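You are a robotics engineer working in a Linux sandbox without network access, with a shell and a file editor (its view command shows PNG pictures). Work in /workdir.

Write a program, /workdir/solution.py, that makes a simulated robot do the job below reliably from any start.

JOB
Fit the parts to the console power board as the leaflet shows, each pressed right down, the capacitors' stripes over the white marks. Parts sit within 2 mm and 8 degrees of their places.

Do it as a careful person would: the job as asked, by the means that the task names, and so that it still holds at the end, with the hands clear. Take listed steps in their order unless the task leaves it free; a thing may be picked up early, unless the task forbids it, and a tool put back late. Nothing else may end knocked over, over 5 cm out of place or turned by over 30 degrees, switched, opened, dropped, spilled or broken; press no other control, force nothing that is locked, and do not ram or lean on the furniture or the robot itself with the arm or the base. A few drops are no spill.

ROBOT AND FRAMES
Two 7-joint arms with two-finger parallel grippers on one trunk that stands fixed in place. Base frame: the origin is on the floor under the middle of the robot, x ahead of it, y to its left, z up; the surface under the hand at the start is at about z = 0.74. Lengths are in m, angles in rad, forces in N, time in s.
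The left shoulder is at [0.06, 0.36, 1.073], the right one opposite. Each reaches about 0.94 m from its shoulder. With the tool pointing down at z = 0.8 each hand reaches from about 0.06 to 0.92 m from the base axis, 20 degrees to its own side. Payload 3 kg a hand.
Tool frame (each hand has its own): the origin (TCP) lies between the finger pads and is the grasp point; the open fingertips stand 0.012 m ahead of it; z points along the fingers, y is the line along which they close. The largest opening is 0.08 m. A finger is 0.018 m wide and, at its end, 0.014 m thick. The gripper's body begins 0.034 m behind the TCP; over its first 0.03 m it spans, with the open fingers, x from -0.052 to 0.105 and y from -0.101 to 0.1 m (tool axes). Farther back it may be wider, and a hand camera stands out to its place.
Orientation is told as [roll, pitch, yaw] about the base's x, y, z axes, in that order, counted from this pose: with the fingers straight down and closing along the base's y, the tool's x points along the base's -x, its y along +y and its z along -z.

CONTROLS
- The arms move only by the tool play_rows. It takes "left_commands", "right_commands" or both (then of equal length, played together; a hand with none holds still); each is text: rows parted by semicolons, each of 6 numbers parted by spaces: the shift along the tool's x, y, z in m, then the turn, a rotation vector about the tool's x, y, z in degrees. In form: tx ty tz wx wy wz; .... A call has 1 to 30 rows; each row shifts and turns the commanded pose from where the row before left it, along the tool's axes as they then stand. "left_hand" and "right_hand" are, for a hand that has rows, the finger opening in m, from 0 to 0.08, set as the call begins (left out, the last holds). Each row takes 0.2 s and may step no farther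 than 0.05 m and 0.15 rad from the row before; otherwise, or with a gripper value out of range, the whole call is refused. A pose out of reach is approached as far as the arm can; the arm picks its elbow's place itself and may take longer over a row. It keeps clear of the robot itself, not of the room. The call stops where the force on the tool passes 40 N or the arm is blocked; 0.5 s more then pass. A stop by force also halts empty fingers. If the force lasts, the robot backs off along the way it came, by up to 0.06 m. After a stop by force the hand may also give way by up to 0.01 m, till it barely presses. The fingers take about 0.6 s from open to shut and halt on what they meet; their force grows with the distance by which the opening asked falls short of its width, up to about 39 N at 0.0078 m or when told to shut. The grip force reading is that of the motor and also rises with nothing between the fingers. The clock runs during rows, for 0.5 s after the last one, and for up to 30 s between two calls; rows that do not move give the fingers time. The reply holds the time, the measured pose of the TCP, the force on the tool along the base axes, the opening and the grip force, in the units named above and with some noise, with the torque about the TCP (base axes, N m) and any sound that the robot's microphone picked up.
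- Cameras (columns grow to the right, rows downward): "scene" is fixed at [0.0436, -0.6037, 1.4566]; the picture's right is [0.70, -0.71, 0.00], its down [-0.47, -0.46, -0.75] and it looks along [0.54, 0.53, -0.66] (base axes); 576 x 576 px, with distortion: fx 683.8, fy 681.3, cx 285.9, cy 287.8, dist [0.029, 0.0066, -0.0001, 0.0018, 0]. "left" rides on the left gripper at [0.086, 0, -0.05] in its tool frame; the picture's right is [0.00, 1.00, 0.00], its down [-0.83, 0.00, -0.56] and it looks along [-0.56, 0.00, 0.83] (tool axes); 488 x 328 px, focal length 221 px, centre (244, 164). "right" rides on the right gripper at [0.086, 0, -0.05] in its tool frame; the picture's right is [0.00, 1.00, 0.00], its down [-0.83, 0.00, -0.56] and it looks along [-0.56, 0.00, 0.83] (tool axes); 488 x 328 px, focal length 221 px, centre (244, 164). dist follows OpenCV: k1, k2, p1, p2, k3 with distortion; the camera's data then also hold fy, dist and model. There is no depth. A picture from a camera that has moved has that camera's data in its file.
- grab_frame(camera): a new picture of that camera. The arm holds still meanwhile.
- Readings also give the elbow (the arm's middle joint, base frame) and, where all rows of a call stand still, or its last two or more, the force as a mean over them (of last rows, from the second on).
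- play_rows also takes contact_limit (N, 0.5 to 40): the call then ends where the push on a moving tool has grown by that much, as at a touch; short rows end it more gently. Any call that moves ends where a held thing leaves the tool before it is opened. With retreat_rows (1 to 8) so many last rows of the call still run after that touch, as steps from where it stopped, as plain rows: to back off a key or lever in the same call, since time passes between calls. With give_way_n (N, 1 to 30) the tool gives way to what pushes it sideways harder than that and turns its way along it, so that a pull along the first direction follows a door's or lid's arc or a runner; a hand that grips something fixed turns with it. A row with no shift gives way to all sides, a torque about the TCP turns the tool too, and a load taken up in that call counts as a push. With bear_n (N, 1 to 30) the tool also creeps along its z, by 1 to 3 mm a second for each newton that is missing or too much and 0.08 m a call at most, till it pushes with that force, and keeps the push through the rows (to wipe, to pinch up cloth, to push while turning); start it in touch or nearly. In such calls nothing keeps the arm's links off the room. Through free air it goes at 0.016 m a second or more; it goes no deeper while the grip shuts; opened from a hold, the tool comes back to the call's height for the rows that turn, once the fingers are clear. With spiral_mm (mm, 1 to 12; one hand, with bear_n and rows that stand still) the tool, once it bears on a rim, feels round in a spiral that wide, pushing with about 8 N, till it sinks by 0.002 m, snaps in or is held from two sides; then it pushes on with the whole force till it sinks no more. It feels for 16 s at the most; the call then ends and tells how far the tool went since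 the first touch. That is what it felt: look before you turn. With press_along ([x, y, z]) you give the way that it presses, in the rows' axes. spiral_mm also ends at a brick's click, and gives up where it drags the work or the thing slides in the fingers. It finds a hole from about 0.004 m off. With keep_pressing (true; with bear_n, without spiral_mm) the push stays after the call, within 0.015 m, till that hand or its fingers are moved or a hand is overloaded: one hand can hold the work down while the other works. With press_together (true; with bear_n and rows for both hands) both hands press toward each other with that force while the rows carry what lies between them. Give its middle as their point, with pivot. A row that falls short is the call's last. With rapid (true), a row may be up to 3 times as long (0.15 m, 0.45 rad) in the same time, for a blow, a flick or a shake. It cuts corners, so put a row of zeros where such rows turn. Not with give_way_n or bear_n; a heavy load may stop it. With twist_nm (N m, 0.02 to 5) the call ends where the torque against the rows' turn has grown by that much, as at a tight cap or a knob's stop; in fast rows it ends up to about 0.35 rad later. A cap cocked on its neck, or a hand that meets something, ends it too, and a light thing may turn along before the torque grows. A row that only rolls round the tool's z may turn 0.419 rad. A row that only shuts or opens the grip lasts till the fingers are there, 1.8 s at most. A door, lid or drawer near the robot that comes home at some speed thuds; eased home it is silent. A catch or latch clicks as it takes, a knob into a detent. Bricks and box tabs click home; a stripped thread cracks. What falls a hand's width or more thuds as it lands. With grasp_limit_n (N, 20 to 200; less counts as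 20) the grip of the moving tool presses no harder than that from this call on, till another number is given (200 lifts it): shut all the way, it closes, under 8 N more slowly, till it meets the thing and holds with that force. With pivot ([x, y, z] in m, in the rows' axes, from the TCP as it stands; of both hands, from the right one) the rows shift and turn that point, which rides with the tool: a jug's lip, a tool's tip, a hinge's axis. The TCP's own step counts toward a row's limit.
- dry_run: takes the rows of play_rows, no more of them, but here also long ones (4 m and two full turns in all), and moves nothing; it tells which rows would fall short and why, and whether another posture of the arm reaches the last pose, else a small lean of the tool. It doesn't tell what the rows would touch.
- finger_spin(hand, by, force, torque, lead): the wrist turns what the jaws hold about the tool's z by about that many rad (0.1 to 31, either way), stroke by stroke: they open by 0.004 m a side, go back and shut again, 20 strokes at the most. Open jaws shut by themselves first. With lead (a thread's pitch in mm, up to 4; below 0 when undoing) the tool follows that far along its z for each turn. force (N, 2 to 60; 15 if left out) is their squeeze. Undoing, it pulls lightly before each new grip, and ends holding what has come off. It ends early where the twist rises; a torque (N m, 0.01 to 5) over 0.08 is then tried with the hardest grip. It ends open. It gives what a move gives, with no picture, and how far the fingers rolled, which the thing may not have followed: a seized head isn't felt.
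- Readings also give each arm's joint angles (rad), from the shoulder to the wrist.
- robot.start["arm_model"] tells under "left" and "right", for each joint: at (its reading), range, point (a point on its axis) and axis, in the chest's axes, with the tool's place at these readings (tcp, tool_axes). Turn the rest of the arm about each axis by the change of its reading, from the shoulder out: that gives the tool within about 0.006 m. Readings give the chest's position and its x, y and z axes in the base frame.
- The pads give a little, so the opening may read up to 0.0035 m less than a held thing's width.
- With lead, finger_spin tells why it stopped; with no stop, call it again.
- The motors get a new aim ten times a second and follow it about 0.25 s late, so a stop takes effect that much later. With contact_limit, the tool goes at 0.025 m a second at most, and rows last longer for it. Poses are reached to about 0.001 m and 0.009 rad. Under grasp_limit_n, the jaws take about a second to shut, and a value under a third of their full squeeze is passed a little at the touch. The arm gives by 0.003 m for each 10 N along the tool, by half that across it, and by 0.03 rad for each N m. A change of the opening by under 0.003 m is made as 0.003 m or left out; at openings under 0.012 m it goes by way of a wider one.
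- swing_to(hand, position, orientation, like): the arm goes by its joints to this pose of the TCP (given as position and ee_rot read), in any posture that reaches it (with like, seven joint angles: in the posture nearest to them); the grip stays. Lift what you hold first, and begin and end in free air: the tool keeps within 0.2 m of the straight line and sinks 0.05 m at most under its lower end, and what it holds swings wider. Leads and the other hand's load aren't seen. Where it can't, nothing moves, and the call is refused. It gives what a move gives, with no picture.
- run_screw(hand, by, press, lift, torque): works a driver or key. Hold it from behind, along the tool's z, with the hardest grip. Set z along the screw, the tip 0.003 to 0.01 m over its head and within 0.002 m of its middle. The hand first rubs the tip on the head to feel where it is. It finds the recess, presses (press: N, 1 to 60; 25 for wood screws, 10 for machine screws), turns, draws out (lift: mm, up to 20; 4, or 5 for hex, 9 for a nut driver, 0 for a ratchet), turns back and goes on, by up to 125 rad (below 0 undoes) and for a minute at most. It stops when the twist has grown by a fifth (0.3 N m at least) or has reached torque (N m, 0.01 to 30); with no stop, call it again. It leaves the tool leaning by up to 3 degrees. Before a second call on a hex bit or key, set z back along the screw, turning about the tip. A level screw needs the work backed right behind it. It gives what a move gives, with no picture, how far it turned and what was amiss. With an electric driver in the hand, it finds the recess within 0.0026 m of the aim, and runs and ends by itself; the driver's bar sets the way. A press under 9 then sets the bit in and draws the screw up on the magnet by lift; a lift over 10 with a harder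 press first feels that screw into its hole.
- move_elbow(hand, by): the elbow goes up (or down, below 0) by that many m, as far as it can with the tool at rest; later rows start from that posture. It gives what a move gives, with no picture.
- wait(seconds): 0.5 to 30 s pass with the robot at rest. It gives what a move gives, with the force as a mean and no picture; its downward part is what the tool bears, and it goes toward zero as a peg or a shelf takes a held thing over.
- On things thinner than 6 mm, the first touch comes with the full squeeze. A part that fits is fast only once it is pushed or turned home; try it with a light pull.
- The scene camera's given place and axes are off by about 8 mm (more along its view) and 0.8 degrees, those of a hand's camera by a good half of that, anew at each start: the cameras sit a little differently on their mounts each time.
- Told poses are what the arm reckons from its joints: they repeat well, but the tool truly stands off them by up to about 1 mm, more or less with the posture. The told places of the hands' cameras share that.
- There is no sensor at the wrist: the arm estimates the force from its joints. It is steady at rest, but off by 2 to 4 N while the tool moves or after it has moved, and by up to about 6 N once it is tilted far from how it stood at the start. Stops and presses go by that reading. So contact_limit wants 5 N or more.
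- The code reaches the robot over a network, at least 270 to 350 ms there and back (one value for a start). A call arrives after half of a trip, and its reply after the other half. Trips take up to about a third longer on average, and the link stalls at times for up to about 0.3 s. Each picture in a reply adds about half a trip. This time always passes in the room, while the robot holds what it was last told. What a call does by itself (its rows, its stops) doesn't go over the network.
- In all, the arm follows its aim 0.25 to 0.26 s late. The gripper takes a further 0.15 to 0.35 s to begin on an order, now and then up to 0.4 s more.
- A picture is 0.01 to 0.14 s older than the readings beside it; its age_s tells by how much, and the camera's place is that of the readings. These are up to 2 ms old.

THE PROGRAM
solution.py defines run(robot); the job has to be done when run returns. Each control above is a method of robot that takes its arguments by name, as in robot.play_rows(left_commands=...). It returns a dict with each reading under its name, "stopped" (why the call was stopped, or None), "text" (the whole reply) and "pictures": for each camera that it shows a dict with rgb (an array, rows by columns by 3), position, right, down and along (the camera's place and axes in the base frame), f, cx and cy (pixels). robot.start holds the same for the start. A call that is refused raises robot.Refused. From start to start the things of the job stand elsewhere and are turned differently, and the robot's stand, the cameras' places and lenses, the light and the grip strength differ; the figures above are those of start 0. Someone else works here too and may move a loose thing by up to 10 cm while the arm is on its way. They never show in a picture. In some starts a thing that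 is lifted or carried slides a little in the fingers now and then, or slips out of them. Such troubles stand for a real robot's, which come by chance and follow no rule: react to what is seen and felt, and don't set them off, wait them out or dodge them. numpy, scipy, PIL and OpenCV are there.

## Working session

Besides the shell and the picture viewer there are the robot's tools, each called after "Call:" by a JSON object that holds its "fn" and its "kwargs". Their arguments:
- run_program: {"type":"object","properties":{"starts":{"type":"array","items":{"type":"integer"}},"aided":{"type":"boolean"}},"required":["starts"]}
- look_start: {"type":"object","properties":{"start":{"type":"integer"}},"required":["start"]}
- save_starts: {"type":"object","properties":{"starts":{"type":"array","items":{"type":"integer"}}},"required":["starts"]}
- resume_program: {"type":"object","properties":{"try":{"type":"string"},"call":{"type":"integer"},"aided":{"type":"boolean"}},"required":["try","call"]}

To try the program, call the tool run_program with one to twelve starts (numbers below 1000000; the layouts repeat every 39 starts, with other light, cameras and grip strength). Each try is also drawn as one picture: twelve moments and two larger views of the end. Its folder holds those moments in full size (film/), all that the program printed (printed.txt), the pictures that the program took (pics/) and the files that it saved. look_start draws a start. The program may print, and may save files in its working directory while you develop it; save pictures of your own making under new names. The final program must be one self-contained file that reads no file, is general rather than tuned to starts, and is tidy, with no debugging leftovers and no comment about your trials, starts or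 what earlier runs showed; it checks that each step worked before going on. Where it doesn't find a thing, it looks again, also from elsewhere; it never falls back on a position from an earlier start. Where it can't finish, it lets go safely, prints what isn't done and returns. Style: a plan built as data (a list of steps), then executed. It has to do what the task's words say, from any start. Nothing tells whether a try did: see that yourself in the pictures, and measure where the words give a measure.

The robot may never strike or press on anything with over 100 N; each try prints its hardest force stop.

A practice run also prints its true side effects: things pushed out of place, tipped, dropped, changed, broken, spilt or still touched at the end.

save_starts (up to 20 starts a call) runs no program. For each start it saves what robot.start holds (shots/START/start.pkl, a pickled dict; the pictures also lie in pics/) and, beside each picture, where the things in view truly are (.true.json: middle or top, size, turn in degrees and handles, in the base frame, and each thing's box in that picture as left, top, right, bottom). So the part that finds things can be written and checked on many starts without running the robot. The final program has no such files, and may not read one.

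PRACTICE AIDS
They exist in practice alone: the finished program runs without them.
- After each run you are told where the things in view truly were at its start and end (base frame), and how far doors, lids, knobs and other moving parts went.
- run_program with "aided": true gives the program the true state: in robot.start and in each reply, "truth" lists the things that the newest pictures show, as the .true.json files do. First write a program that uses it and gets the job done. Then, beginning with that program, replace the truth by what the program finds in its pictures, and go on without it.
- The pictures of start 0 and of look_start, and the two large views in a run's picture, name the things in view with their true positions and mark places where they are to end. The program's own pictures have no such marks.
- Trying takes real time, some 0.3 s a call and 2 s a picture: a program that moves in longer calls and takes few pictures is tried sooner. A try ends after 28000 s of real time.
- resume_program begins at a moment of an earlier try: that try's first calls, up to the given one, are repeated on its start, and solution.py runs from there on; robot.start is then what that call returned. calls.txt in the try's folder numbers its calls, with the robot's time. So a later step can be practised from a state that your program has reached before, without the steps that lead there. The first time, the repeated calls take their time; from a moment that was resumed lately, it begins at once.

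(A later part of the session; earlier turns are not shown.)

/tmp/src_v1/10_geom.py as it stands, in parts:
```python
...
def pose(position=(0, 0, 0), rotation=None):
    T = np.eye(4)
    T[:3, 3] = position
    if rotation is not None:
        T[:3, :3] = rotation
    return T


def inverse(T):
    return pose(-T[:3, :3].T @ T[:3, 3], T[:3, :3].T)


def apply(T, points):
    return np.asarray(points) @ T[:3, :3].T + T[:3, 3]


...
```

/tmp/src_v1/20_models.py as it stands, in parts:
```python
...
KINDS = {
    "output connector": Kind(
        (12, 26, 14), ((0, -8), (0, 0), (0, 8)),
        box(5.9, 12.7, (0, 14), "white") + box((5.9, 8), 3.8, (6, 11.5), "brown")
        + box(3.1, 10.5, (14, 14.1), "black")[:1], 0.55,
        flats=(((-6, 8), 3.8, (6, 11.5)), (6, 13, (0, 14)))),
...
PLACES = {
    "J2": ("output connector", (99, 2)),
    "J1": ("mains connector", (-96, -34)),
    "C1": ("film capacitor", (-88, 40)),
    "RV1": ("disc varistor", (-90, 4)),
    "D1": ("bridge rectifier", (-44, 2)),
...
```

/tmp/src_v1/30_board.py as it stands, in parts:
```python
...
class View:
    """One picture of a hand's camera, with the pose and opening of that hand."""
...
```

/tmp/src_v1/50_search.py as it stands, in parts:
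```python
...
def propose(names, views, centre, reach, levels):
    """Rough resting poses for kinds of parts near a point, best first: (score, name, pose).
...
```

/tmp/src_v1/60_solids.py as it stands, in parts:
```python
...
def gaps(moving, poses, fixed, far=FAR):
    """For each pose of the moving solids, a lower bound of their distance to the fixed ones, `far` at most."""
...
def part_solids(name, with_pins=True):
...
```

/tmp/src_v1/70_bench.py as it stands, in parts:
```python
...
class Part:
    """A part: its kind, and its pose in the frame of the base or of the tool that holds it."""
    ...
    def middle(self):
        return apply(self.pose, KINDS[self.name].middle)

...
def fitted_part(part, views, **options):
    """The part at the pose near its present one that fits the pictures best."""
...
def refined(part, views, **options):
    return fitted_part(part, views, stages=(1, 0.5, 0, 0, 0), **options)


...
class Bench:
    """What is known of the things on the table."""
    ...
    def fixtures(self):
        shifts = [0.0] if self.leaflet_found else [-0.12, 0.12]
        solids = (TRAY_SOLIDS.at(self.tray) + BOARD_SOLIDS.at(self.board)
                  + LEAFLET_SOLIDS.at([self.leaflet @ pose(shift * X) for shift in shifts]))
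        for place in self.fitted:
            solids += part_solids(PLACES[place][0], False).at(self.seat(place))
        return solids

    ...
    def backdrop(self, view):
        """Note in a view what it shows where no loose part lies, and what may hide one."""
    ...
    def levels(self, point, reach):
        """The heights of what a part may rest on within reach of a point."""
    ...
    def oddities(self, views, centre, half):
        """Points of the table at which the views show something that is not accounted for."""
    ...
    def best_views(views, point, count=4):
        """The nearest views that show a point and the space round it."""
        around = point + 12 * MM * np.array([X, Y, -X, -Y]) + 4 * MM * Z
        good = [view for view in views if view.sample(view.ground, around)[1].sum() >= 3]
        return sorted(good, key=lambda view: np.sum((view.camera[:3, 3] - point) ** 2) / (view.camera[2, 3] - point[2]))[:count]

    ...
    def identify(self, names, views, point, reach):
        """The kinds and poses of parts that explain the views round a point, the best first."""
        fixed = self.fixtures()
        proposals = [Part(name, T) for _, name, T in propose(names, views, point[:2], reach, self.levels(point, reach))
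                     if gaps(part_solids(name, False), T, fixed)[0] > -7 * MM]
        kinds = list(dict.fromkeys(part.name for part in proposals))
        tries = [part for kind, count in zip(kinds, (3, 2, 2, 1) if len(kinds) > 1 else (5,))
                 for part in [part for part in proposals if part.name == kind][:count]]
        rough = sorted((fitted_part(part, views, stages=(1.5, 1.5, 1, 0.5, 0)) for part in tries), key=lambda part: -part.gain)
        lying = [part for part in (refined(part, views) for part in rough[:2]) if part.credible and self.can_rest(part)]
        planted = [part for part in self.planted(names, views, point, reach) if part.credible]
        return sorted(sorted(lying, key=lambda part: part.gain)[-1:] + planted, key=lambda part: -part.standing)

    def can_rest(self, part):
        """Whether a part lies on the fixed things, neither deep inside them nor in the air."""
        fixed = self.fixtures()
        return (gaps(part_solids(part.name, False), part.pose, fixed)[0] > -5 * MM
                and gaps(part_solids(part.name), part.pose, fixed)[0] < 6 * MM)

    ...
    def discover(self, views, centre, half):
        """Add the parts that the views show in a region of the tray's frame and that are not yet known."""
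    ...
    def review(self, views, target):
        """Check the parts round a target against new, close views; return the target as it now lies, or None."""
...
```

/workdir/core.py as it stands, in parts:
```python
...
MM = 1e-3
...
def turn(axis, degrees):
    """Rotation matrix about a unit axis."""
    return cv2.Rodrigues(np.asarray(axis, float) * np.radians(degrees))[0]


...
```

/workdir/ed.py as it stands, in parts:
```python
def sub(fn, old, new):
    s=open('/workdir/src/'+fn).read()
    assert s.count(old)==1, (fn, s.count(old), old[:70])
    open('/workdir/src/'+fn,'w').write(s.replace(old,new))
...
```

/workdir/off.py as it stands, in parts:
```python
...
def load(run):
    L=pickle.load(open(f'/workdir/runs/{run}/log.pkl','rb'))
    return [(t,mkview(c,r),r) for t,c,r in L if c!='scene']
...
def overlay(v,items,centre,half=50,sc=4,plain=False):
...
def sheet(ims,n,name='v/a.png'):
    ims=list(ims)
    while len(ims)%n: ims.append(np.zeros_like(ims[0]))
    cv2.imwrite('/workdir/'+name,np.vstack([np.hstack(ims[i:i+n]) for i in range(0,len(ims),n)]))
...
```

```bash
cd /workdir && export OMP_NUM_THREADS=1 OPENBLAS_NUM_THREADS=1 && cat > t100.py <<'E'
from off import *
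b,VV=pickle.load(open('/tmp/rb_049_start245.pkl','rb'))
B=Bench(b['board']); vars(B).update(b); B.fitted=[p for p in PLACES if p!='C3']
V={}
for k,d in VV.items():
    d=dict(d); c=d.pop('call'); V[k]=View(**d); V[k].call=c
P=np.array([0.575,-0.120,0.768]); name='large capacitor'
def show(part,views,extra=()):
    sheet([overlay(v,[(KINDS[part.name].shape,part.pose)],P,45,4,pl) for pl in (True,False) for v in views],len(views))
if __name__=='__main__':
  for group in ([862,865,868],[925,928,931,934,937,942,945,948,951,954,959,963]):
    views=[B.backdrop(V[k]) for k in group]
    centre=apply(inverse(B.tray),P)[:2]
    print('odd',B.oddities(views,centre,np.array((0.06,0.06)))*1e3)
    near=B.best_views(views,P); print([v.call for v in near], B.levels(P,0.012))
    fixed=B.fixtures()
    props=propose([name],near,P[:2],0.012,B.levels(P,0.012))
    for sc,n,T in props[:10]:
        p=Part(n,T); g=gaps(part_solids(n,False),T,fixed)[0]
        f=refined(fitted_part(p,near,stages=(1.5,1.5,1,0.5,0)),near)
        print(round(sc,2),p.middle*1e3,T[:3,2],'gap',round(g*1e3,1),'->',f.middle*1e3,f.pose[:3,2],round(f.gain),round(f.share,2),round(f.ripple,2),f.credible,B.can_rest(f),gaps(part_solids(n,False),f.pose,fixed)[0]*1e3)
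    if group[0]==862: best=max((refined(fitted_part(Part(n,T),near,stages=(1.5,1.5,1,0.5,0)),near) for sc,n,T in props[:10]),key=lambda p:p.gain); show(best,near)
E
time python3 t100.py
```

```text
odd [[ 568.99 -130.    756.95]]
[865, 868, 862] [np.float64(0.7489526210994991), np.float64(0.7669526210994991)]
7.43 [ 578.1  -118.73  760.05] [0.5  0.87 0.  ] gap -11.8 -> [ 578.44 -123.    759.27] [0.49 0.87 0.05] 85 0.1 0.54 True False -7.540186631668833
6.97 [ 574.9  -124.27  760.03] [-0.5  -0.87  0.  ] gap -6.3 -> [ 573.84 -122.76  765.61] [-0.19 -0.87 -0.46] 66 0.08 0.54 False False -6.850545862755322
6.79 [ 560.93 -125.44  778.05] [-0.67 -0.74  0.  ] gap -0.9 -> [ 565.83 -125.03  774.57] [-0.47 -0.86 -0.19] 20 0.02 0.55 False True -1.1540161489438325
6.74 [ 573.32 -124.22  760.05] [-0.5  -0.87  0.  ] gap -6.3 -> [ 576.08 -123.94  761.94] [-0.36 -0.9  -0.25] 71 0.08 0.54 False False -6.502774864995759
6.51 [ 563.09 -121.53  767.15] [ 0. -0. -1.] gap 0.2 -> [ 567.51 -113.84  770.15] [ 0.17  0.38 -0.91] -11 -0.02 0.54 False False -12.652605303792157
6.5 [ 577.9  -118.27  760.03] [-0.5  -0.87  0.  ] gap -12.3 -> [ 576.56 -121.88  762.38] [-0.3  -0.9  -0.32] 75 0.09 0.54 False False -8.571548261945827
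6.24 [ 564.5  -115.4   767.15] [ 0.  0. -1.] gap -5.0 -> [ 569.22 -112.5   768.15] [ 0.2   0.19 -0.96] -21 -0.03 0.55 False False -11.198956281375962
6.23 [ 562.9  -125.77  778.05] [-0.5  -0.87  0.  ] gap -0.9 -> [ 566.09 -125.12  774.83] [-0.47 -0.87 -0.16] 21 0.02 0.55 False True -1.4194387230955592
6.19 [ 572.86 -122.38  759.86] [-0.67 -0.74  0.  ] gap -7.8 -> [ 572.23 -123.88  764.63] [-0.68 -0.72  0.15] 16 0.02 0.54 False False -6.141834787064149
6.07 [ 571.98 -125.82  760.05] [-0.5  -0.87  0.  ] gap -4.7 -> [ 574.69 -124.78  762.03] [-0.38 -0.88 -0.27] 79 0.09 0.54 False False -5.7284799309226955
odd [[ 568.99 -130.    756.95]]
[954, 963, 959, 925] [np.float64(0.7489526210994991), np.float64(0.7669526210994991)]
14.99 [ 572.51 -123.04  760.03] [-0.31 -0.95  0.  ] gap -6.9 -> [ 574.01 -124.14  759.74] [-0.33 -0.94  0.12] 185 0.2 0.46 True False -6.04357158634844
14.9 [ 574.49 -124.46  760.05] [0.31 0.95 0.  ] gap -5.5 -> [ 575.69 -123.05  761.69] [ 0.4   0.9  -0.16] 173 0.18 0.46 True False -7.392948641798862
14.62 [ 574.67 -123.18  760.05] [-0.1  -0.99  0.  ] gap -5.3 -> [ 573.27 -123.18  762.07] [-0.18 -0.96 -0.2 ] 199 0.21 0.47 True False -6.555714126788487
14.38 [ 572.42 -124.51  760.05] [-0.31 -0.95  0.  ] gap -5.5 -> [ 573.54 -123.86  760.63] [-0.36 -0.92  0.13] 167 0.18 0.46 True False -6.440003401060324
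13.75 [ 572.6  -123.07  760.05] [-0.31 -0.95  0.  ] gap -6.9 -> [ 575.1  -124.4   759.02] [-0.35 -0.93  0.14] 181 0.19 0.46 True False -5.878137016395488
13.07 [ 572.51 -123.04  760.03] [-0.31 -0.95  0.  ] gap -6.9 -> [ 574.59 -123.91  761.04] [-0.39 -0.92  0.01] 181 0.19 0.46 True False -6.4114805985677625
11.28 [ 573.08 -122.99  760.05] [0.31 0.95 0.  ] gap -7.0 -> [ 576.15 -123.03  761.07] [ 0.38  0.91 -0.18] 150 0.16 0.46 True False -7.381029273867191
11.18 [ 572.99 -122.96  760.03] [0.31 0.95 0.  ] gap -7.0 -> [ 575.79 -123.04  760.67] [ 0.38  0.91 -0.16] 164 0.18 0.46 True False -7.345678056835559
10.92 [ 575.1  -123.23  760.03] [0.5  0.87 0.  ] gap -7.3 -> [ 575.98 -122.99  760.57] [ 0.38  0.92 -0.12] 168 0.18 0.46 True False -7.343837825495526
10.04 [ 572.9  -121.43  760.05] [0.31 0.95 0.  ] gap -8.5 -> [ 573.08 -122.61  761.94] [ 0.25  0.96 -0.13] 154 0.17 0.46 True False -7.192333908197111
real	0m9.122s
user	0m8.829s
sys	0m0.255s
```

View /workdir/v/a.png

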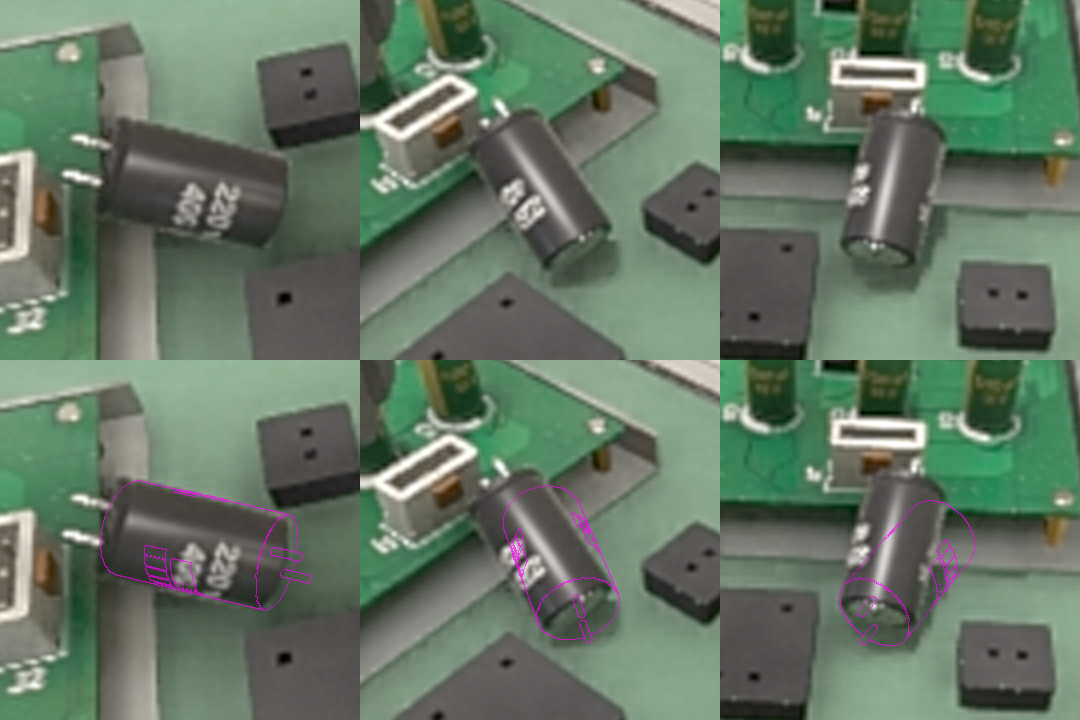

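```bash
cd /workdir && cat src/60_solids.py; cat mkx.py; cat xb.py | head -60
```

```text
# --------------------------------------------------------------------------------- clearances

FAR = 30 * MM


@dataclass
class Solids:
    """Boxes, and cylinders about their own z axis, for checking clearances."""
    centres: np.ndarray
    axes: np.ndarray
    halves: np.ndarray
    round: np.ndarray

    def __add__(self, other):
        return Solids(*(np.concatenate(pair) for pair in zip(vars(self).values(), vars(other).values())))

    def __getitem__(self, index):
        return Solids(*(column[index] for column in vars(self).values()))

    def at(self, poses):
        """The solids at one pose, or at each of several."""
        poses = np.reshape(poses, (-1, 1, 4, 4))
        centres = (poses[..., :3, :3] @ self.centres[..., None])[..., 0] + poses[..., :3, 3]
        return Solids(centres.reshape(-1, 3), (poses[..., :3, :3] @ self.axes).reshape(-1, 3, 3),
                      np.tile(self.halves, (len(poses), 1)), np.tile(self.round, len(poses)))

    def extent(self, direction):
        """The least and the greatest reach of all the solids along a direction."""
        middles, spans = self.centres @ direction, self.reach(np.reshape(direction, (1, 3)))[:, 0]
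        return np.min(middles - spans), np.max(middles + spans)

    def reach(self, directions):
        """How far each solid reaches from its centre along each of its directions."""
        spans = np.abs(directions @ self.axes) * self.halves[:, None]
        return np.where(self.round[:, None], np.hypot(spans[..., 0], spans[..., 1]) + spans[..., 2], spans.sum(-1))


def solid(x, y, z, round=False):
    """One solid from its extents in mm; a side given as one number reaches that far both ways."""
    ends = np.array([(-side, side) if np.isscalar(side) else side for side in (x, y, z)]) * MM
    return Solids(ends.mean(1)[None], np.eye(3)[None], np.diff(ends).T / 2, np.array([round]))


NOTHING = solid(0, 0, 0)[:0]


def gaps(moving, poses, fixed, far=FAR):
    """For each pose of the moving solids, a lower bound of their distance to the fixed ones, `far` at most."""
    placed = moving.at(poses)
    if not len(placed.round):
        return np.zeros(0)
    spans = placed.reach(np.eye(3))
    low, high = (placed.centres - spans).min(0) - far, (placed.centres + spans).max(0) + far
    fixed = fixed[np.all(np.abs(fixed.centres - (low + high) / 2) < fixed.reach(np.eye(3)) + (high - low) / 2, 1)]
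    result = np.full(len(placed.round), far)
    apart = np.abs(placed.centres[:, None] - fixed.centres)
    apart -= spans[:, None] + fixed.reach(np.eye(3))
    first, second = np.nonzero(apart.max(-1) < far)
    for start in range(0, len(first), 4000):
        a, b = placed[first[start:start + 4000]], fixed[second[start:start + 4000]]
        offset = (b.centres - a.centres)[:, None]
        own, other = a.axes.transpose(0, 2, 1), b.axes.transpose(0, 2, 1)
        radial = [offset - np.sum(offset * axes[:, 2:], -1, keepdims=True) * axes[:, 2:] for axes in (own, other)]
        directions = np.concatenate([own, other, *radial, np.cross(own[:, :, None], other[:, None]).reshape(-1, 9, 3)], 1)
        length = np.linalg.norm(directions, axis=-1)
        spaces = np.abs(np.sum(directions * offset, -1)) - a.reach(directions) - b.reach(directions)
        spaces = np.where(length > 1e-4, spaces / np.maximum(length, 1e-4), -1)
        np.minimum.at(result, first[start:start + 4000], spaces.max(1))
    return result.reshape(-1, len(moving.round)).min(1)


HAND_BODY = (solid(21, 101, (-97, -34)) + solid((-52, -22), 15, (-80, -45))
             + solid((72, 106), 15, (-78, -47)) + solid((20, 75), 15, (-88, -58))
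             + solid(45, 45, (-230, -97), round=True) + solid(22, 101, (-140, -97)))


@cache
def finger_solids(opening, narrowest=None, spare=0.0):
    """The room that the fingers take at one opening, or on their way to a narrower one; `spare` widens them."""
    outer, inner = opening / MM / 2, (opening if narrowest is None else narrowest) / MM / 2
    fingers = NOTHING
    for side in (1, -1):
        for half, start, end, z in ((8.8, 0, 14.4, (-6, 12)), (9.5, 0, 20.3, (-16, -6)), (10.5, 6, 26, (-34, -16))):
            fingers += solid(half + spare / MM, sorted((side * (inner + start), side * (outer + end))), z)
    return fingers


@cache
def part_solids(name, with_pins=True):
    kind = KINDS[name]
    body = solid(kind.size[0] / 2, kind.size[1] / 2, (0, kind.size[2]), kind.round)
    bounds = np.abs(body.centres) + body.halves + 1e-6
    for flat in (solid(*sides) for sides in kind.flats):
        if np.any(np.abs(flat.centres) + flat.halves > bounds):
            body += flat
    (x0, y0), (x1, y1) = np.min(kind.pins, 0) - 0.8, np.max(kind.pins, 0) + 0.8
    return body + solid((x0, x1), (y0, y1), (-PIN_LENGTH, 0)) if with_pins else body
# mkx.py RUN CALL BODY.py [load] -> xr.py: a resume experiment; BODY defines experiment(fitter, X); X holds goal of the last press
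import sys,base64,re
from off import *
run,call=sys.argv[1],int(sys.argv[2])
L=readlog(run); K=[k for k in kept(run) if k[1]<=call]
start={k:v for k,v in L[0][2].items() if k not in('truth','text')}
start['pictures']={c:{k:v for k,v in p.items() if k!='rgb'} for c,p in start['pictures'].items()}
arms={}
for tag,c,V,th in K:
    if tag in('review','footprint','seated','hover'):
        for v in V:
            r=[r for n,a,r in L[:v.call] if 'left_position' in r][-1]
            arms[v.hand]=dict(eye=inverse(v.tool)@v.camera,offset=v.tool[:3,3]-r[v.hand+'_position'],card=v.card)
B=[th['bench'] for t,c,V,th in K if 'bench' in th][-1]
bench={**vars(B),'loose':[dict(vars(p)) for p in B.loose]}
X={}
if len(sys.argv)>4:
    tag,c,V,th=[k for k in K if k[0] in('slide','measure')][-1]
    X['hand']=h=V[0].hand if tag=='slide' else th['hand']
    X['load']=dict(vars(th['before' if tag=='slide' else 'after']))
    X['before']=dict(vars(th['before']))
    if tag=='slide':
        tr=open(f'runs/{run}/trace.txt').read()
        i,off=[(int(a),b) for a,b in re.findall(r'\[(\d+) \d+s cpu\d+\]   above \[(.*?)\]',tr) if int(a)<=call][-1]
        r=L[i][2]
        X['goal']=pose(np.array(r[h+'_position'])+arms[h]['offset']-np.array(off.split(),float)*MM,Rotation.from_euler('xyz',r[h+'_ee_rot']).as_matrix()@FINGERS_DOWN)
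    else:
        bench['loose']=[p for p in bench['loose'] if p['name']!=X['load']['name'] or KINDS[p['name']].round]
blob=base64.b64encode(pickle.dumps((start,arms,bench,X))).decode()
open('xr.py','w').write(f'''

{open(sys.argv[3]).read()}

def _run(robot):
    import base64
    start, arms, bench, X = _pickle.loads(base64.b64decode("{blob}"))
    now, robot.start = robot.start, start
    fitter = Fitter(robot)
    fitter.bench = Bench(bench["board"])
    vars(fitter.bench).update(bench, loose=[Part(**p) for p in bench["loose"]])
    reply = robot.wait(seconds=0.5)
    for arm in fitter.arms:
        vars(arm).update(arms.get(arm.hand, dict()))
        _state["cards"][arm.hand] = arm.card
        arm.read(reply)
        arm.aim = arm.tool
        if X.get("hand") == arm.hand:
            arm.load, arm.span, X["arm"] = Part(**X["load"]), arm.opening, arm
    fitter.errand = fitter.arms[0], fitter.arms[0].tool
    experiment(fitter, X)
''')
def experiment(fitter, X):
    rig = fitter.rig
    for arm in fitter.arms:
        fitter.recover()
    for arm in sorted(fitter.arms, key=lambda arm: -arm.tool[2, 3]):
        fitter.park(arm)
    arm = rig.arms["right"]
    planner = Planner(fitter.bench, fitter.arms, "C4", 3.0)
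    parts = [p for p in fitter.bench.candidates("small capacitor") if p.middle[1] < 0]
    for _ in range(3):
        if not arm.load:
            fitter.fetch(planner, [p for p in fitter.bench.candidates("small capacitor") if p.middle[1] < 0])
    trace("load", arm.load and arm.load.name)
    fitter.park(rig.arms["left"])
    fitter.park(arm)
    for joints, p, e in (([0.23, 0.43, 0.69, 1.84, 2.54, -0.38, 1.45], [499.1, 57.1, 970.1], [-32.31, 16.67, 164.9]),
                         ([-0.1, -0.21, 0.32, 2.39, 2.52, -0.41, 1.49], [498., -362.8, 1051.9], [-20.8, 33.58, 131.04])):
        joints = np.array(joints)
        safe = np.array([-0.1, -0.21, 0.32, 2.39, 2.52, 0.6, 1.49])
        path = arm.chain.poses(arm.joints, safe) + arm.chain.poses(safe, np.r_[safe[:5], -0.41, safe[6]])
        trace("room", [gaps(arm.solids(), path, g).min() for g in fitter.surroundings(arm)])
        rig.play(arm, path)
        trace("folded", arm.tool[:3, 3], arm.joints)
        rig.play(arm, arm.chain.poses(arm.joints, joints))
        trace("there", arm.tool[:3, 3], arm.joints)
        fitter.park(arm)
        trace("parked", arm.tool[:3, 3], arm.joints, arm.load and arm.load.name)
```

```bash
cd /workdir && cat src/75_grasps.py
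```

```text
# ---------------------------------------------------------------------------- choosing grasps

NARROWEST = 13 * MM                         # the gripper takes a detour to any opening below this
PICK_PLAYS = ((7 * MM, 0.0), (5 * MM, 0.15), (3 * MM, 0.5), (2 * MM, 1.2))    # room beside each finger, and its cost
SEAT_PLAYS = ((5 * MM, 0.0), (3.5 * MM, 0.15), (2.2 * MM, 0.5))
SET_DOWN_COST = 2.5
CLEARING_COST = 5.0                         # of laying a neighbour aside
DRAG_COST = 8.0                             # a part that is dragged by its top may stay behind or jam
STUCK_COST = 22.0                           # of a part that has to be shoved again before it can be taken
PUSHING_TIPS = ((0.0, (-14.4, 14.4)), (OPEN, (40, 54.4)), (OPEN, (-54.4, -40)))    # both shut, or either one
APPROACH = 45 * MM                          # the last, straight stretch of the way to a grasp
HAND_WAY = replace(HAND_BODY, centres=HAND_BODY.centres - APPROACH / 2 * Z, halves=HAND_BODY.halves + APPROACH / 2 * Z)


@dataclass(eq=False)
class Grasp:
    """A way to hold a part: the tool's pose in the part's frame."""
    pose: np.ndarray
    width: float
    hold: float                 # from 0 to 1, how much of the pads bears on the part
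    cost: float = 0.0
    opening: float = OPEN       # before it is taken, or after it is let go
    rough: bool = False         # it is only good for moving the part to a free place


@dataclass(eq=False)
class Shove:
    """A way to move a part over the table with a fingertip: the tool's pose before it touches."""
    start: np.ndarray
    opening: float
    cost: float
    drags: bool = False         # the fingertip bears on the top of the part


class Flat:
    """A pair of opposite sides of a part: a frame midway between them, whose y is the closing direction."""

    def __init__(self, extents, rotation, cost=0.0):
        self.half = extents.reach(rotation.T)[0]
        self.frame = pose(extents.centres[0], rotation)
        self.width = round(2 * self.half[1], 4)
        self.cost = cost

    def grasps(self, directions, points):
        """Grasps with the fingers at these angles from straight down the part, and these grasp points (x, z)."""
        poses = np.array([pose((x, 0, z), turn(Y, angle) @ FINGERS_DOWN) for angle, (x, z) in zip(directions, points)])
        return [Grasp(self.frame @ T, self.width, hold, self.cost) for T, hold in zip(poses, self.hold(poses))]

    def hold(self, poses):
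        """How well pads at these poses in this frame cover the sides, if they come down a little amiss."""
        steps = (np.arange(12) + 0.5) / 6 - 1
        points = np.array([(x, 0, z) for x in steps * self.half[0] for z in steps * self.half[2]])
        x, _, z = np.moveaxis((points - poses[:, None, :3, 3]) @ poses[:, :3, :3], -1, 0) / MM
        inside = np.clip(np.minimum(6.5 - np.abs(x), np.minimum(9.5 - z, z + 6)) / 2 + 0.5, 0, 1)
        area = 4 * self.half[0] * self.half[2] / MM ** 2
        return np.minimum(inside.mean(1) * area / min(110, 0.42 * area), 1)


def side_flat(kind, angle):
    rotation = turn(Z, angle)
    if kind.round:
        return Flat(solid(1, kind.size[0] / 2, (1, kind.size[2])).at(pose(rotation=rotation)), rotation)
    extents = solid(*kind.flats[round(angle / 90 + 1) % 2])
    return Flat(extents, rotation, 0.4 * (extents.reach(rotation.T)[0, 0] < 4 * MM))


def side_flats(kind):
    return [side_flat(kind, angle) for angle in range(0, 360, 15 if kind.round else 90)]


@cache
def top_grasps(name):
    """Grasps from the top of a part, upright or leaning a little."""
    grasps = []
    for flat in side_flats(KINDS[name]):
        for lean in (0, 20, -20):
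            back = turn(Y, lean)[[0, 2], 2]
            points = [(0, flat.half[2] - cover * MM + 3 * MM) + 9 * MM * back for cover in np.arange(4.5, 19.1, 1.5)]
            for grasp in flat.grasps([lean] * len(points), points):
                grasp.cost += 2.5 * (1 - grasp.hold) + 3 * (grasp.hold < 0.35) + 0.05 * abs(lean) + 4 * grasp.pose[2, 3]
                grasps += [grasp] if grasp.hold > 0.15 else []
    return grasps


def table_grasps(part, shallow=False):
    """Grasps that come down on a part as it lies; `shallow` ones take it with the very tips of the fingers."""
    kind, down = KINDS[part.name], -part.pose[2, :3]
    flats = side_flats(kind)
    if kind.round and abs(down[2]) < 0.9:
        rolls = (0, 6, -6, 12, -12) if shallow else (0, 10, -10)
        flats = [side_flat(kind, np.degrees(np.arctan2(down[1], down[0])) + roll + half) for roll in rolls for half in (0, 180)]
    grasps = []
    for flat in flats:
        x, y, z = down @ flat.frame[:3, :3]
        if abs(y) > 0.5:
            continue
        plumb = np.degrees(np.arctan2(-x, -z))
        square = 90 * round(plumb / 90)
        across, along = (flat.half[[0, 2]] if square % 180 == 0 else flat.half[[2, 0]])
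        sideways, back = turn(Y, square)[[0, 2]][:, [0, 2]].T
        beyond = across + (1 if shallow else 4) * MM
        offsets = np.arange(-beyond, beyond + 0.1 * MM, 1.5 * MM) if square % 180 else np.arange(-2, 3) * 3 * MM
        if kind.round and square % 180 == 0:
            offsets = [0.0]
        if along < 2 * MM:
            depths = np.array([4.5, 3.5, 2.5, 1.5, 0.5, -0.5, -1.5] if shallow else [8, 6, 4.5, 3]) * MM
        else:
            depths = np.array([7, 6, 5, 4, 3, 2] if shallow else [17, 14, 12, 10.5, 9, 7.5, 6, 4.5, 3.5]) * MM
            depths = depths[depths < max(2 * along, 9 * MM)] - along
        for lean in (0, 12, -12, 24, -24, 36, -36):
            if abs(square + lean - plumb) > 40:
                continue
            shaft = 9 * MM * turn(Y, square + lean)[[0, 2], 2]
            choices = list(itertools.product(offsets, depths))
            points = [offset * sideways + (3 * MM - depth) * back + shaft for offset, depth in choices]
            for grasp, (offset, depth) in zip(flat.grasps([square + lean] * len(points), points), choices):
                grasp.cost += (1.2 * (1 - grasp.hold) + 0.012 * abs(lean) + 0.008 * abs(square + lean - plumb) + 2 * abs(y)
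                               + (0 if square % 180 else 60 * abs(offset)))
                grasp.cost += shallow * (2 + 300 * (depths[0] - depth) + 150 * max(0.0, abs(offset) - across + 6 * MM))
                grasps += [grasp] if shallow or grasp.hold > 0.22 else []
    return grasps


def rough_grasps(part):
    """Grasps from any side, askew or end to end, which count on the pads to turn the part square.

    End to end, a pad has to meet a pin squarely, or it may wedge itself between two."""
    kind, body, grasps = KINDS[part.name], part_solids(part.name).at(part.pose), []
    pins = apply(part.pose, [(x * MM, y * MM, -PIN_LENGTH * MM) for x, y in kind.pins]) - part.middle
    for yaw, pitch, roll in itertools.product(range(0, 360, 15), (0, 15, -15, 30, -30), (0, 12, -12)):
        rotation = pointing(yaw, pitch) @ turn(X, roll)
        x, y, z = np.abs(rotation[:, 1] @ part.pose[:3, :3])
        askew = np.degrees(np.arccos(min(1.0, max(np.hypot(x, y) if kind.round else max(x, y), z))))
        low, high = body.extent(rotation[:, 1])
        midway = (low + high) / 2 - rotation[:, 1] @ part.middle
        squared = pins @ part.pose[:3, :2] @ part.pose[:3, :2].T @ rotation[:, 0]
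        for aside, back in itertools.product(np.array([0, 4, -4, 7, -7]) * MM, np.array([4, 6.5, 9, 10.5, 12]) * MM):
            on_pin = all(np.abs(offsets - aside).min() < 5.2 * MM for offsets in (pins @ rotation[:, 0], squared))
            if askew < 32 and (z < 0.7 or on_pin or kind.round):
                T = inverse(part.pose) @ pose(part.middle + rotation @ (aside, midway, -back), rotation)
                cost = 0.04 * askew + 0.012 * abs(pitch) + 0.03 * abs(roll) + 120 * abs(aside) + 150 * back + 0.5 * z
                grasps.append(Grasp(T, round(high - low, 3), 0.0, cost + 1.5 * z * (not kind.round), rough=True))
    return grasps


def with_room(grasps, part_pose, obstacles, plays, margin=1.4 * MM):
    """Those grasps for which the hand has room at a pose of the part, each with the opening that there is room for."""
    kept = []
    for width in {grasp.width for grasp in grasps}:
        group = [grasp for grasp in grasps if grasp.width == width]
        poses = part_pose @ np.array([grasp.pose for grasp in group])
        body = gaps(HAND_WAY, poses, obstacles, 10 * MM)
        left = np.flatnonzero(body > margin + 2.6 * MM)
        for play, cost in plays:
            opening = max(width + 2 * play, NARROWEST)
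            fingers = finger_solids(opening, width, max(0.5 * play - 1.5 * MM, 0.0))
            free = gaps(fingers, poses[left], obstacles, 2 * MM) > margin
            kept += [replace(group[i], cost=group[i].cost + cost + 80 * (10 * MM - body[i]), opening=opening) for i in left[free]]
            left = left[~free]
    return sorted(kept, key=lambda grasp: grasp.cost)


def within_reach(arm, grasps, part_pose):
    """The grasps that an arm can reach, and leave upward, with the strain added to their cost."""
    strains, kept = {}, []
    for grasp in grasps:
        T = part_pose @ grasp.pose
        key = tuple(np.round(T[:3, :3], 2).ravel())
        if key not in strains:
            strains[key] = max(arm.strain_at(shifted(T, lift * Z)) for lift in (-5 * MM, 0.06)) + 0.5 * arm.bad_luck(T)
        kept += [replace(grasp, cost=grasp.cost + 1.5 * strains[key])] if np.isfinite(strains[key]) else []
    return sorted(kept, key=lambda grasp: grasp.cost)


def seats(bench, place):
    """The poses in which a part is right on its footprint."""
    halves = (0, 180) if KINDS[PLACES[place][0]].either_way else (0,)
    return [bench.seat(place) @ pose(rotation=turn(Z, half)) for half in halves]


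def seatings(bench, arm, place, grasps, margin=1.4 * MM):
    """The ways in which an arm can set a part on its footprint with these grasps: (grasp, seat), best first."""
    upright = [grasp for grasp in grasps if grasp.pose[2, 2] < -0.87 + 30 * (1.4 * MM - margin)]
    obstacles = bench.obstacles(*bench.candidates(PLACES[place][0]))
    ways = [(grasp, seat) for seat in seats(bench, place)
            for grasp in within_reach(arm, with_room(upright, seat, obstacles, SEAT_PLAYS, margin), seat)]
    return sorted(ways, key=lambda way: way[0].cost)


def best_pair(giving, taking, margin):
    """The cheapest grasps of two hands on one part that leave each other room: (cost, giving, taking)."""
    best = (np.inf, None, None)
    giving = [grasp for grasp in giving if grasp.pose[2, 2] > -0.5 and abs(grasp.pose[2, 1]) < 0.5]
    for width in {grasp.width for grasp in giving}:
        group = [grasp for grasp in giving if grasp.width == width]
        poses, costs = np.array([grasp.pose for grasp in group]), np.array([grasp.cost for grasp in group])
        fingers = finger_solids(max(width + 7 * MM, NARROWEST), width)
        for second in taking:
            left = np.flatnonzero(costs + second.cost < best[0])
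            opening = max(second.width + 8 * MM, NARROWEST)
            other = finger_solids(opening, second.width).at(second.pose)
            left = left[gaps(fingers[[0, 3]], poses[left], other[[0, 3]], 2 * margin) > margin][:60]
            other += HAND_BODY.at(second.pose)
            left = left[gaps(fingers, poses[left], other, 2 * margin) > margin]
            left = left[gaps(HAND_BODY, poses[left], other, 3 * margin) > 2 * margin]
            if len(left):
                best = (costs[left[0]] + second.cost, group[left[0]], replace(second, opening=opening))
    return best


def push_headings(part):
    """The headings in which a part may be shoved, each with its cost: a can goes best along its axis."""
    x, y, _ = [axis for axis in part.pose[:3, :3].T if abs(axis[2]) < 0.75][-1]
    rolls = KINDS[part.name].round and abs(part.pose[2, 2]) < 0.75
    costs = (0, 3, 4, 3) if rolls else (0, 1, 0, 1)
    return sorted(((np.degrees(np.arctan2(y, x)) + 45 * i, costs[i % 4]) for i in range(8)), key=lambda way: way[1])


def clear_of(part, ways):
    """Those shoves, all of one opening, that begin without touching the part."""
    hand, body = HAND_BODY + finger_solids(ways[0].opening), part_solids(part.name).at(part.pose)
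    return list(itertools.compress(ways, gaps(hand, [way.start for way in ways], body, 3 * MM) > 1.5 * MM))


def pushes(part, heading, opening, sides):
    """Ways to set a fingertip that spans these sides just behind a part."""
    direction, across = turn(Z, heading)[:, :2].T
    body = part_solids(part.name).at(part.pose)
    (floor, top), rear = body.extent(Z), body.extent(direction)[0]
    heights = np.unique(np.clip(floor + np.array([2, 7, 12.5]) * MM, floor + 2 * MM, top - 4 * MM))
    ways = []
    for quarter, lean, roll in itertools.product(range(0, 360, 90), (0, -15, -30, 15, 30), (0, 15, -15)):
        rotation = turn(across, lean) @ turn(direction, roll) @ pointing(heading + quarter)
        tip = solid(8.8, sides, (8, 12)).at(pose(rotation=rotation))
        middle, cost = across @ (part.middle - tip.centres[0]), 0.02 * abs(lean) + 0.03 * abs(roll) + 4 * opening
        for height, aside in itertools.product(heights, np.array([0, 3.5, -3.5, 6.5, -6.5]) * MM):
            point = (rear - 4 * MM - tip.extent(direction)[1], middle + aside, height - tip.extent(Z)[0])
            ways.append(Shove(pose(turn(Z, heading) @ point, rotation), opening, cost + 150 * abs(aside) + 60 * (height - floor)))
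    return clear_of(part, ways)


def drags(part, opening, sides):
    """Ways to set a fingertip that spans these sides just over the middle of a part."""
    over, ways = np.r_[part.middle[:2], part_solids(part.name).at(part.pose).extent(Z)[1] + 4 * MM], []
    for yaw, pitch, roll in itertools.product(range(0, 360, 15), (0, 15, -15, 30, -30), (0, 12, -12)):
        rotation, end = pointing(yaw, pitch) @ turn(X, roll), solid(6, sides, (12, 12))
        lowest = rotation @ (end.centres[0] - np.sign(np.round(rotation[2], 3)) * end.halves[0])
        cost = DRAG_COST + 0.02 * abs(pitch) + 0.05 * abs(roll) + 4 * opening
        ways.append(Shove(pose(over - lowest, rotation), opening, cost, drags=True))
    return clear_of(part, ways)


def can_drag(part, heading):
    """Whether a part that is pulled by its top would slide, rather than roll or topple."""
    direction, across = turn(Z, heading)[:, :2].T
    body = part_solids(part.name).at(part.pose)
    rolls = KINDS[part.name].round and abs(across @ part.pose[:3, 2]) > 0.3
    return np.ptp(body.extent(Z)) < np.ptp(body.extent(direction)) and not rolls


def unhindered(ways, shift, obstacles):
    """Those shoves, all of one opening, for which the hand has room when it has come this far."""
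    if not ways:
        return []
    poses = np.array([shifted(way.start, shift - 4 * MM * way.drags * Z) for way in ways])
    free = gaps(HAND_WAY + finger_solids(ways[0].opening), poses, obstacles, 3 * MM) > 1.5 * MM
    return list(itertools.compress(ways, free))


class Planner:
    """Chooses the hand and the grasp with which to take a part for one footprint."""

    def __init__(self, bench, arms, place, detour):
        self.bench, self.arms, self.place = bench, arms, place
        self.name = PLACES[place][0]
        self.detour = detour                # the cost of laying the part down and taking it anew
        self.finals = {arm.hand: [grasp for grasp, _ in seatings(bench, arm, place, top_grasps(self.name))] for arm in arms}

    def choose(self, part):
        """The cheapest way to begin: (cost, arm, grasp); the cost is infinite if the part cannot be taken."""
        obstacles = self.bench.obstacles(part)
        best = self.best_of(with_room(table_grasps(part), part.pose, obstacles, PICK_PLAYS), part)
        if best[0] > self.detour + 2:
            tight = with_room(table_grasps(part, True), part.pose, obstacles, PICK_PLAYS, 0.0)
            best = min(best, self.best_of(tight, part), key=lambda option: option[0])
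        return best

    def snatch(self, part):
        """The best rough grasp, for a part that lies too awkwardly for a proper one: (cost, arm, grasp)."""
        cost, *way = self.best_of(with_room(rough_grasps(part), part.pose, self.bench.obstacles(part), PICK_PLAYS), part)
        return cost + (1.8 if KINDS[part.name].round else 3.0), *way

    def best_of(self, roomy, part):
        for T in inverse(part.pose) @ np.reshape(self.bench.fumbles, (-1, 4, 4)):
            alike = [distance(T, grasp.pose) < 15 * MM and abs(T[:3, 1] @ grasp.pose[:3, 1]) > 0.94 for grasp in roomy]
            roomy = [replace(grasp, cost=grasp.cost + 0.6 * failed) for grasp, failed in zip(roomy, alike)]
        options = [(np.inf, None, None)]
        for arm in self.arms:
            grasps = within_reach(arm, roomy, part.pose)
            options += [(self.detour + grasp.cost, arm, grasp) for grasp in grasps[:1]]
            if not grasps or grasps[0].rough:
                continue
            keen = [replace(grasp, cost=grasp.cost + 1.3 * (1 - grasp.hold) + 2.5 * np.hypot(*grasp.pose[:2, 2]))
                    for grasp in grasps]
            for direct, _ in seatings(self.bench, arm, self.place, keen)[:1]:
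                options.append((direct.cost, arm, next(grasp for grasp in grasps if grasp.pose is direct.pose)))
            cost, giving, _ = best_pair(grasps, self.finals[OTHER[arm.hand]], 2.6 * MM)
            options.append((cost, arm, giving))
        return min(options, key=lambda option: option[0])

    def for_litter(self, part):
        """A planner for taking a part that only has to be laid aside."""
        return Planner(self.bench, self.arms, next(place for place, (kind, _) in PLACES.items() if kind == part.name), 0.0)

    def blocker(self, part):
        """The neighbour that it pays most to lay aside before taking a part: (cost, neighbour)."""
        best, loose = (np.inf, None), self.bench.loose
        for other in self.bench.near(part.middle, 55 * MM):
            if other.name != part.name and self.detour:
                cost = CLEARING_COST * (1 + other.planted) + min(self.for_litter(other).choose(other)[0], STUCK_COST)
                self.bench.loose = [each for each in loose if each is not other]
                cost += min(self.choose(part)[0], STUCK_COST - 3)
                self.bench.loose = loose
                best = min(best, (cost, other), key=lambda option: option[0])
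        return best

    def push(self, part):
        """The best way to shove a part to where it can be taken: (cost, arm, shove, shift)."""
        obstacles, body = self.bench.obstacles(part), part_solids(part.name)
        raised = shifted(part.pose, 2 * MM * Z)
        tightest = min(0.0, gaps(body, raised, obstacles)[0]) - 1 * MM
        best, from_above = (np.inf, None, None, None), [drags(part, *tip) for tip in PUSHING_TIPS]
        for heading, penalty in push_headings(part):
            groups = [pushes(part, heading, *tip) for tip in PUSHING_TIPS] + from_above * int(can_drag(part, heading))
            for step in range(23):
                shift = step * 5 * MM * turn(Z, heading) @ X
                effort = penalty + 0.1 * step + (self.bench.risk(part, shift) if step else 0.0)
                if effort >= best[0] or gaps(body, shifted(raised, shift), obstacles)[0] < tightest:
                    break
                groups = [unhindered(ways, shift, obstacles) for ways in groups]
                if step % 3 == 1 and step > 1:
                    cost, arm, way = self.easiest(sum(groups, []), shift)
                    if cost + effort < best[0]:
                        cost += effort + self.cost_after(part, shift)
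                        best = min(best, (cost, arm, way, shift), key=lambda option: option[0])
        return best

    def easiest(self, ways, shift):
        """The shove that an arm makes best: (cost, arm, shove)."""
        best = (np.inf, None, None)
        for way, arm in itertools.product(sorted(ways, key=lambda way: way.cost), self.arms):
            if way.cost < best[0]:
                strain = arm.strain_at(way.start) + arm.strain_at(shifted(way.start, shift)) + 0.8 * arm.bad_luck(way.start)
                best = min(best, (way.cost + strain, arm, way), key=lambda option: option[0])
        return best

    def cost_after(self, part, shift):
        """What it would cost to take a part that has been pushed so far and has come to lie level."""
        home, level = part.pose, shifted(levelled(part), shift)
        drop = part_solids(part.name).at(level).extent(Z)[0] - min(self.bench.levels(part.middle + shift, 1 * MM))
        part.pose = shifted(level, -drop * Z) if angle_between(home, level) > 8 or drop > 4 * MM else shifted(home, shift)
        cost = self.choose(part)[0]
        if cost > self.detour + 3.5:
            room = gaps(solid(1, 1, (20, 60)), pose(part.middle), self.bench.obstacles(part), 0.08)[0]
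            cost = min(cost, self.snatch(part)[0] + 1.5, STUCK_COST - 100 * room)
        part.pose = home
        return cost


def handling_spots(bench, name):
    """Points of the mat over which to handle a part, with their costs; what tumbles is safest among the pads."""
    tumbles = KINDS[name].tumbles
    spots = [((0.0, -0.06), 1.0 if tumbles else 0.0)]
    spots += [((u, v), cost) for u in (-0.185, 0.185) for v, cost in ((0.04, 0.25 - 0.25 * tumbles), (-0.02, 0.3))]
    points = [(apply(bench.tray, (*spot, 0)), cost) for spot, cost in spots]
    return sorted(((point, cost + abs(point[1])) for point, cost in points), key=lambda item: item[1])


def meeting_pose(bench, giver, giving, taker, taking):
    """A pose of a part in the air at which two arms can hold it with these grasps, or None."""
    inward, outward = giving.pose[:3, 2], taking.pose[:3, 2]
    across, down = outward - inward, outward + inward
    ups = [-down] if np.linalg.norm(down) > 0.7 else [turn(across / np.linalg.norm(across), angle) @ taking.pose[:3, 0]
                                                      for angle in range(0, 360, 45)]
    tilts = sorted(itertools.product((0, 20, -20), (0, -25, 15), (0, 25, -25)), key=lambda tilt: np.abs(tilt).sum())
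    heights = np.array([0.07, 0.085, 0.10, 0.12, 0.15, 0.18])
    stops = [(arm, grasp.pose @ pose(-back * Z)) for arm, grasp in ((giver, giving), (taker, taking)) for back in (0, APPROACH)]
    hands = (HAND_BODY + finger_solids(taking.opening)).at([stop for _, stop in stops])
    obstacles, best = bench.obstacles(), (np.inf, None)
    for (spot, risk), (roll, pitch, swing), up in itertools.product(handling_spots(bench, giver.load.name), tilts, ups):
        penalty = risk + 0.004 * (abs(roll) + abs(pitch) + abs(swing))
        if penalty >= best[0]:
            continue
        rotation = turn(Z, swing) @ turn(Y, pitch) @ turn(X, roll) @ frame(giver.side * Y, Z) @ frame(across, up).T
        poses = [pose(spot + height * Z - rotation @ taking.pose[:3, 3], rotation) for height in heights]
        wrists = heights - heights[0] - spot[2] + min(apply(poses[0] @ stop, -0.21 * Z)[2] for _, stop in stops)
        costs = penalty + 7 * (heights - heights[0]) + 3 * np.maximum(0.0, 0.23 - wrists)
        costs[(wrists < 0.17) | (gaps(hands, poses, obstacles) < 15 * MM)] = np.inf
        cost, T = costs.min(), poses[np.argmin(costs)]
        for arm, stop in stops:
            cost += 0.5 * arm.strain_at(T @ stop) + 0.2 * arm.bad_luck(T @ stop) if cost < best[0] else np.inf
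        best = min(best, (cost, T), key=lambda option: option[0])
    return best[1]


def resting_pitches(load):
    """Pitches of the tool at which a held part would rest on the table: on its side, or on pins that stand wide."""
    axis = load.pose[:3, 2]
    if abs(axis[1]) > 0.7:
        return [0.0]
    sides = [sign * np.cross(Y, axis) for sign in (1, -1)]
    sides += [-axis] if np.ptp(KINDS[load.name].pins, axis=0).min() > 12 else []
    return sorted((np.degrees(np.arctan2(-x, z)) for x, _, z in sides if z > -0.2), key=abs)
```

```bash
cd /workdir && export OMP_NUM_THREADS=1 OPENBLAS_NUM_THREADS=1 && cp core.py /tmp/core_v1.py && cat > /tmp/e.py <<'E'
from ed import *
sub('70_bench.py','''        proposals = [Part(name, T) for _, name, T in propose(names, views, point[:2], reach, self.levels(point, reach))
                     if gaps(part_solids(name, False), T, fixed)[0] > -7 * MM]
''','''        offers = [Part(name, T) for _, name, T in propose(names, views, point[:2], reach, self.levels(point, reach))]
        proposals = [part for part in offers if gaps(part_solids(part.name, False), part.pose, fixed)[0] > -7 * MM]
''')
sub('70_bench.py','''        rough = sorted((fitted_part(part, views, stages=(1.5, 1.5, 1, 0.5, 0)) for part in tries)''','''        tries += [leaning for part in offers[:3] if (leaning := self.leaning(part))]
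        rough = sorted((fitted_part(part, views, stages=(1.5, 1.5, 1, 0.5, 0)) for part in tries)''')
sub('70_bench.py','''    def can_rest(self, part):''','''    def leaning(self, part):
        """A level part tipped as it would come to rest on an edge of the fixed things; None if it would lie level."""
        along = min(part.pose[:3, :3].T, key=lambda axis: abs(axis[2]))
        tips = [np.eye(3)] + [turn(axis, angle) for angle in (-15, 15, -30, 30) for axis in (along, np.cross(Z, along))]
        poses = [pose((*part.middle[:2], self.tray[2, 3] + height * MM) - tip @ part.middle, tip) @ part.pose
                 for height in range(-6, 40, 2) for tip in tips]
        lowest = np.argmax(gaps(part_solids(part.name), poses, self.fixtures(), 1 * MM) > -2 * MM)
        return Part(part.name, poses[lowest]) if lowest % len(tips) else None

    def can_rest(self, part):''')
E
./e.sh && cat > t101.py <<'E'
from t100 import *
for group in ([862,865,868],[862,865],[925,928,931,934,937,942,945,948,951,954,959,963],[966,969,972,976,979,984,987,990,993,996,1001,1004]):
    views=[B.backdrop(V[k]) for k in group]
    centre=apply(inverse(B.tray),P)[:2]
    near=B.best_views(views,P); print([v.call for v in near])
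    t0=time.time()
    for sc,n,T in propose([name],near,P[:2],0.012,B.levels(P,0.012))[:3]:
        t0=time.time(); l=B.leaning(Part(n,T)); t=time.time()-t0
        if l:
            f=refined(fitted_part(l,near,stages=(1.5,1.5,1,0.5,0)),near)
            print('  ',round(t,3),l.middle*1e3,l.pose[:3,2],'->',f.middle*1e3,f.pose[:3,2],round(f.gain),round(f.share,2),round(f.ripple,2),f.credible,B.can_rest(f),gaps(part_solids(n,False),f.pose,B.fixtures())[0]*1e3)
    B.loose=[]; B.discover(views,centre,(0.16,0.16))
    if group[0]==862 and len(group)==3 and B.loose:
        p=B.review(views,B.loose[0]); show(p,near); pickle.dump(vars(p),open('/tmp/p245.pkl','wb'))
E
python3 t101.py
```

```text
[865, 868, 862]
   0.007 [ 578.1  -118.73  772.95] [0.43 0.75 0.5 ] -> [ 573.21 -121.34  768.75] [0.21 0.9  0.38] 28 0.03 0.55 False False -5.692599594881133
   0.005 [ 574.9  -124.27  768.95] [-0.43 -0.75 -0.5 ] -> [ 573.68 -122.46  766.32] [-0.15 -0.85 -0.51] 70 0.08 0.55 False False -5.708969441137885
   0.005 [ 560.93 -125.44  772.95] [-0.65 -0.72 -0.26] -> [ 567.76 -125.64  772.78] [-0.27 -0.91 -0.31] 32 0.04 0.56 False True -1.1627840976809452
[865, 862]
   0.005 [ 560.93 -125.44  772.95] [-0.65 -0.72 -0.26] -> [ 565.89 -124.69  774.47] [-0.19 -0.87 -0.46] 38 0.04 0.55 False True 1.8478227726220102
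   0.005 [ 578.1  -118.73  772.95] [0.43 0.75 0.5 ] -> [ 573.45 -118.94  769.71] [0.1 0.8 0.6] 15 0.02 0.54 False True -3.9159920649076967
   0.006 [ 572.86 -122.38  770.95] [-0.58 -0.64 -0.5 ] -> [ 570.52 -125.36  769.3 ] [-0.37 -0.9  -0.22] 45 0.05 0.53 False False -5.073703755977836
[954, 963, 959, 925]
   0.005 [ 572.51 -123.04  770.95] [-0.27 -0.82 -0.5 ] -> [ 573.49 -123.29  766.76] [-0.17 -0.85 -0.5 ] 272 0.3 0.48 True False -5.015575731911283
   0.005 [ 574.49 -124.46  770.95] [0.27 0.82 0.5 ] -> [ 573.49 -122.35  767.17] [0.15 0.89 0.44] 195 0.21 0.48 True False -6.00067198488876
   0.005 [ 574.67 -123.18  770.95] [-0.09 -0.86 -0.5 ] -> [ 573.52 -123.3   766.72] [-0.17 -0.85 -0.5 ] 272 0.3 0.48 True False -5.050976915307685
[1004, 996, 966, 987]
   0.005 [ 573.32 -124.22  768.95] [-0.43 -0.75 -0.5 ] -> [ 573.55 -122.87  766.5 ] [-0.14 -0.84 -0.53] 186 0.21 0.52 True False -5.028293510830119
   0.005 [ 573.4  -124.27  768.95] [-0.43 -0.75 -0.5 ] -> [ 573.56 -122.97  766.81] [-0.16 -0.83 -0.53] 226 0.25 0.52 True True -4.703398150749807
   0.006 [ 573.48 -124.32  768.95] [-0.43 -0.75 -0.5 ] -> [ 573.47 -122.86  766.67] [-0.15 -0.83 -0.54] 208 0.23 0.52 True True -4.818912406312042
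  spot [ 572.99 -130.    756.95] 4 large capacitor [ 573.62 -122.99  766.78] 227 0.25 False
```

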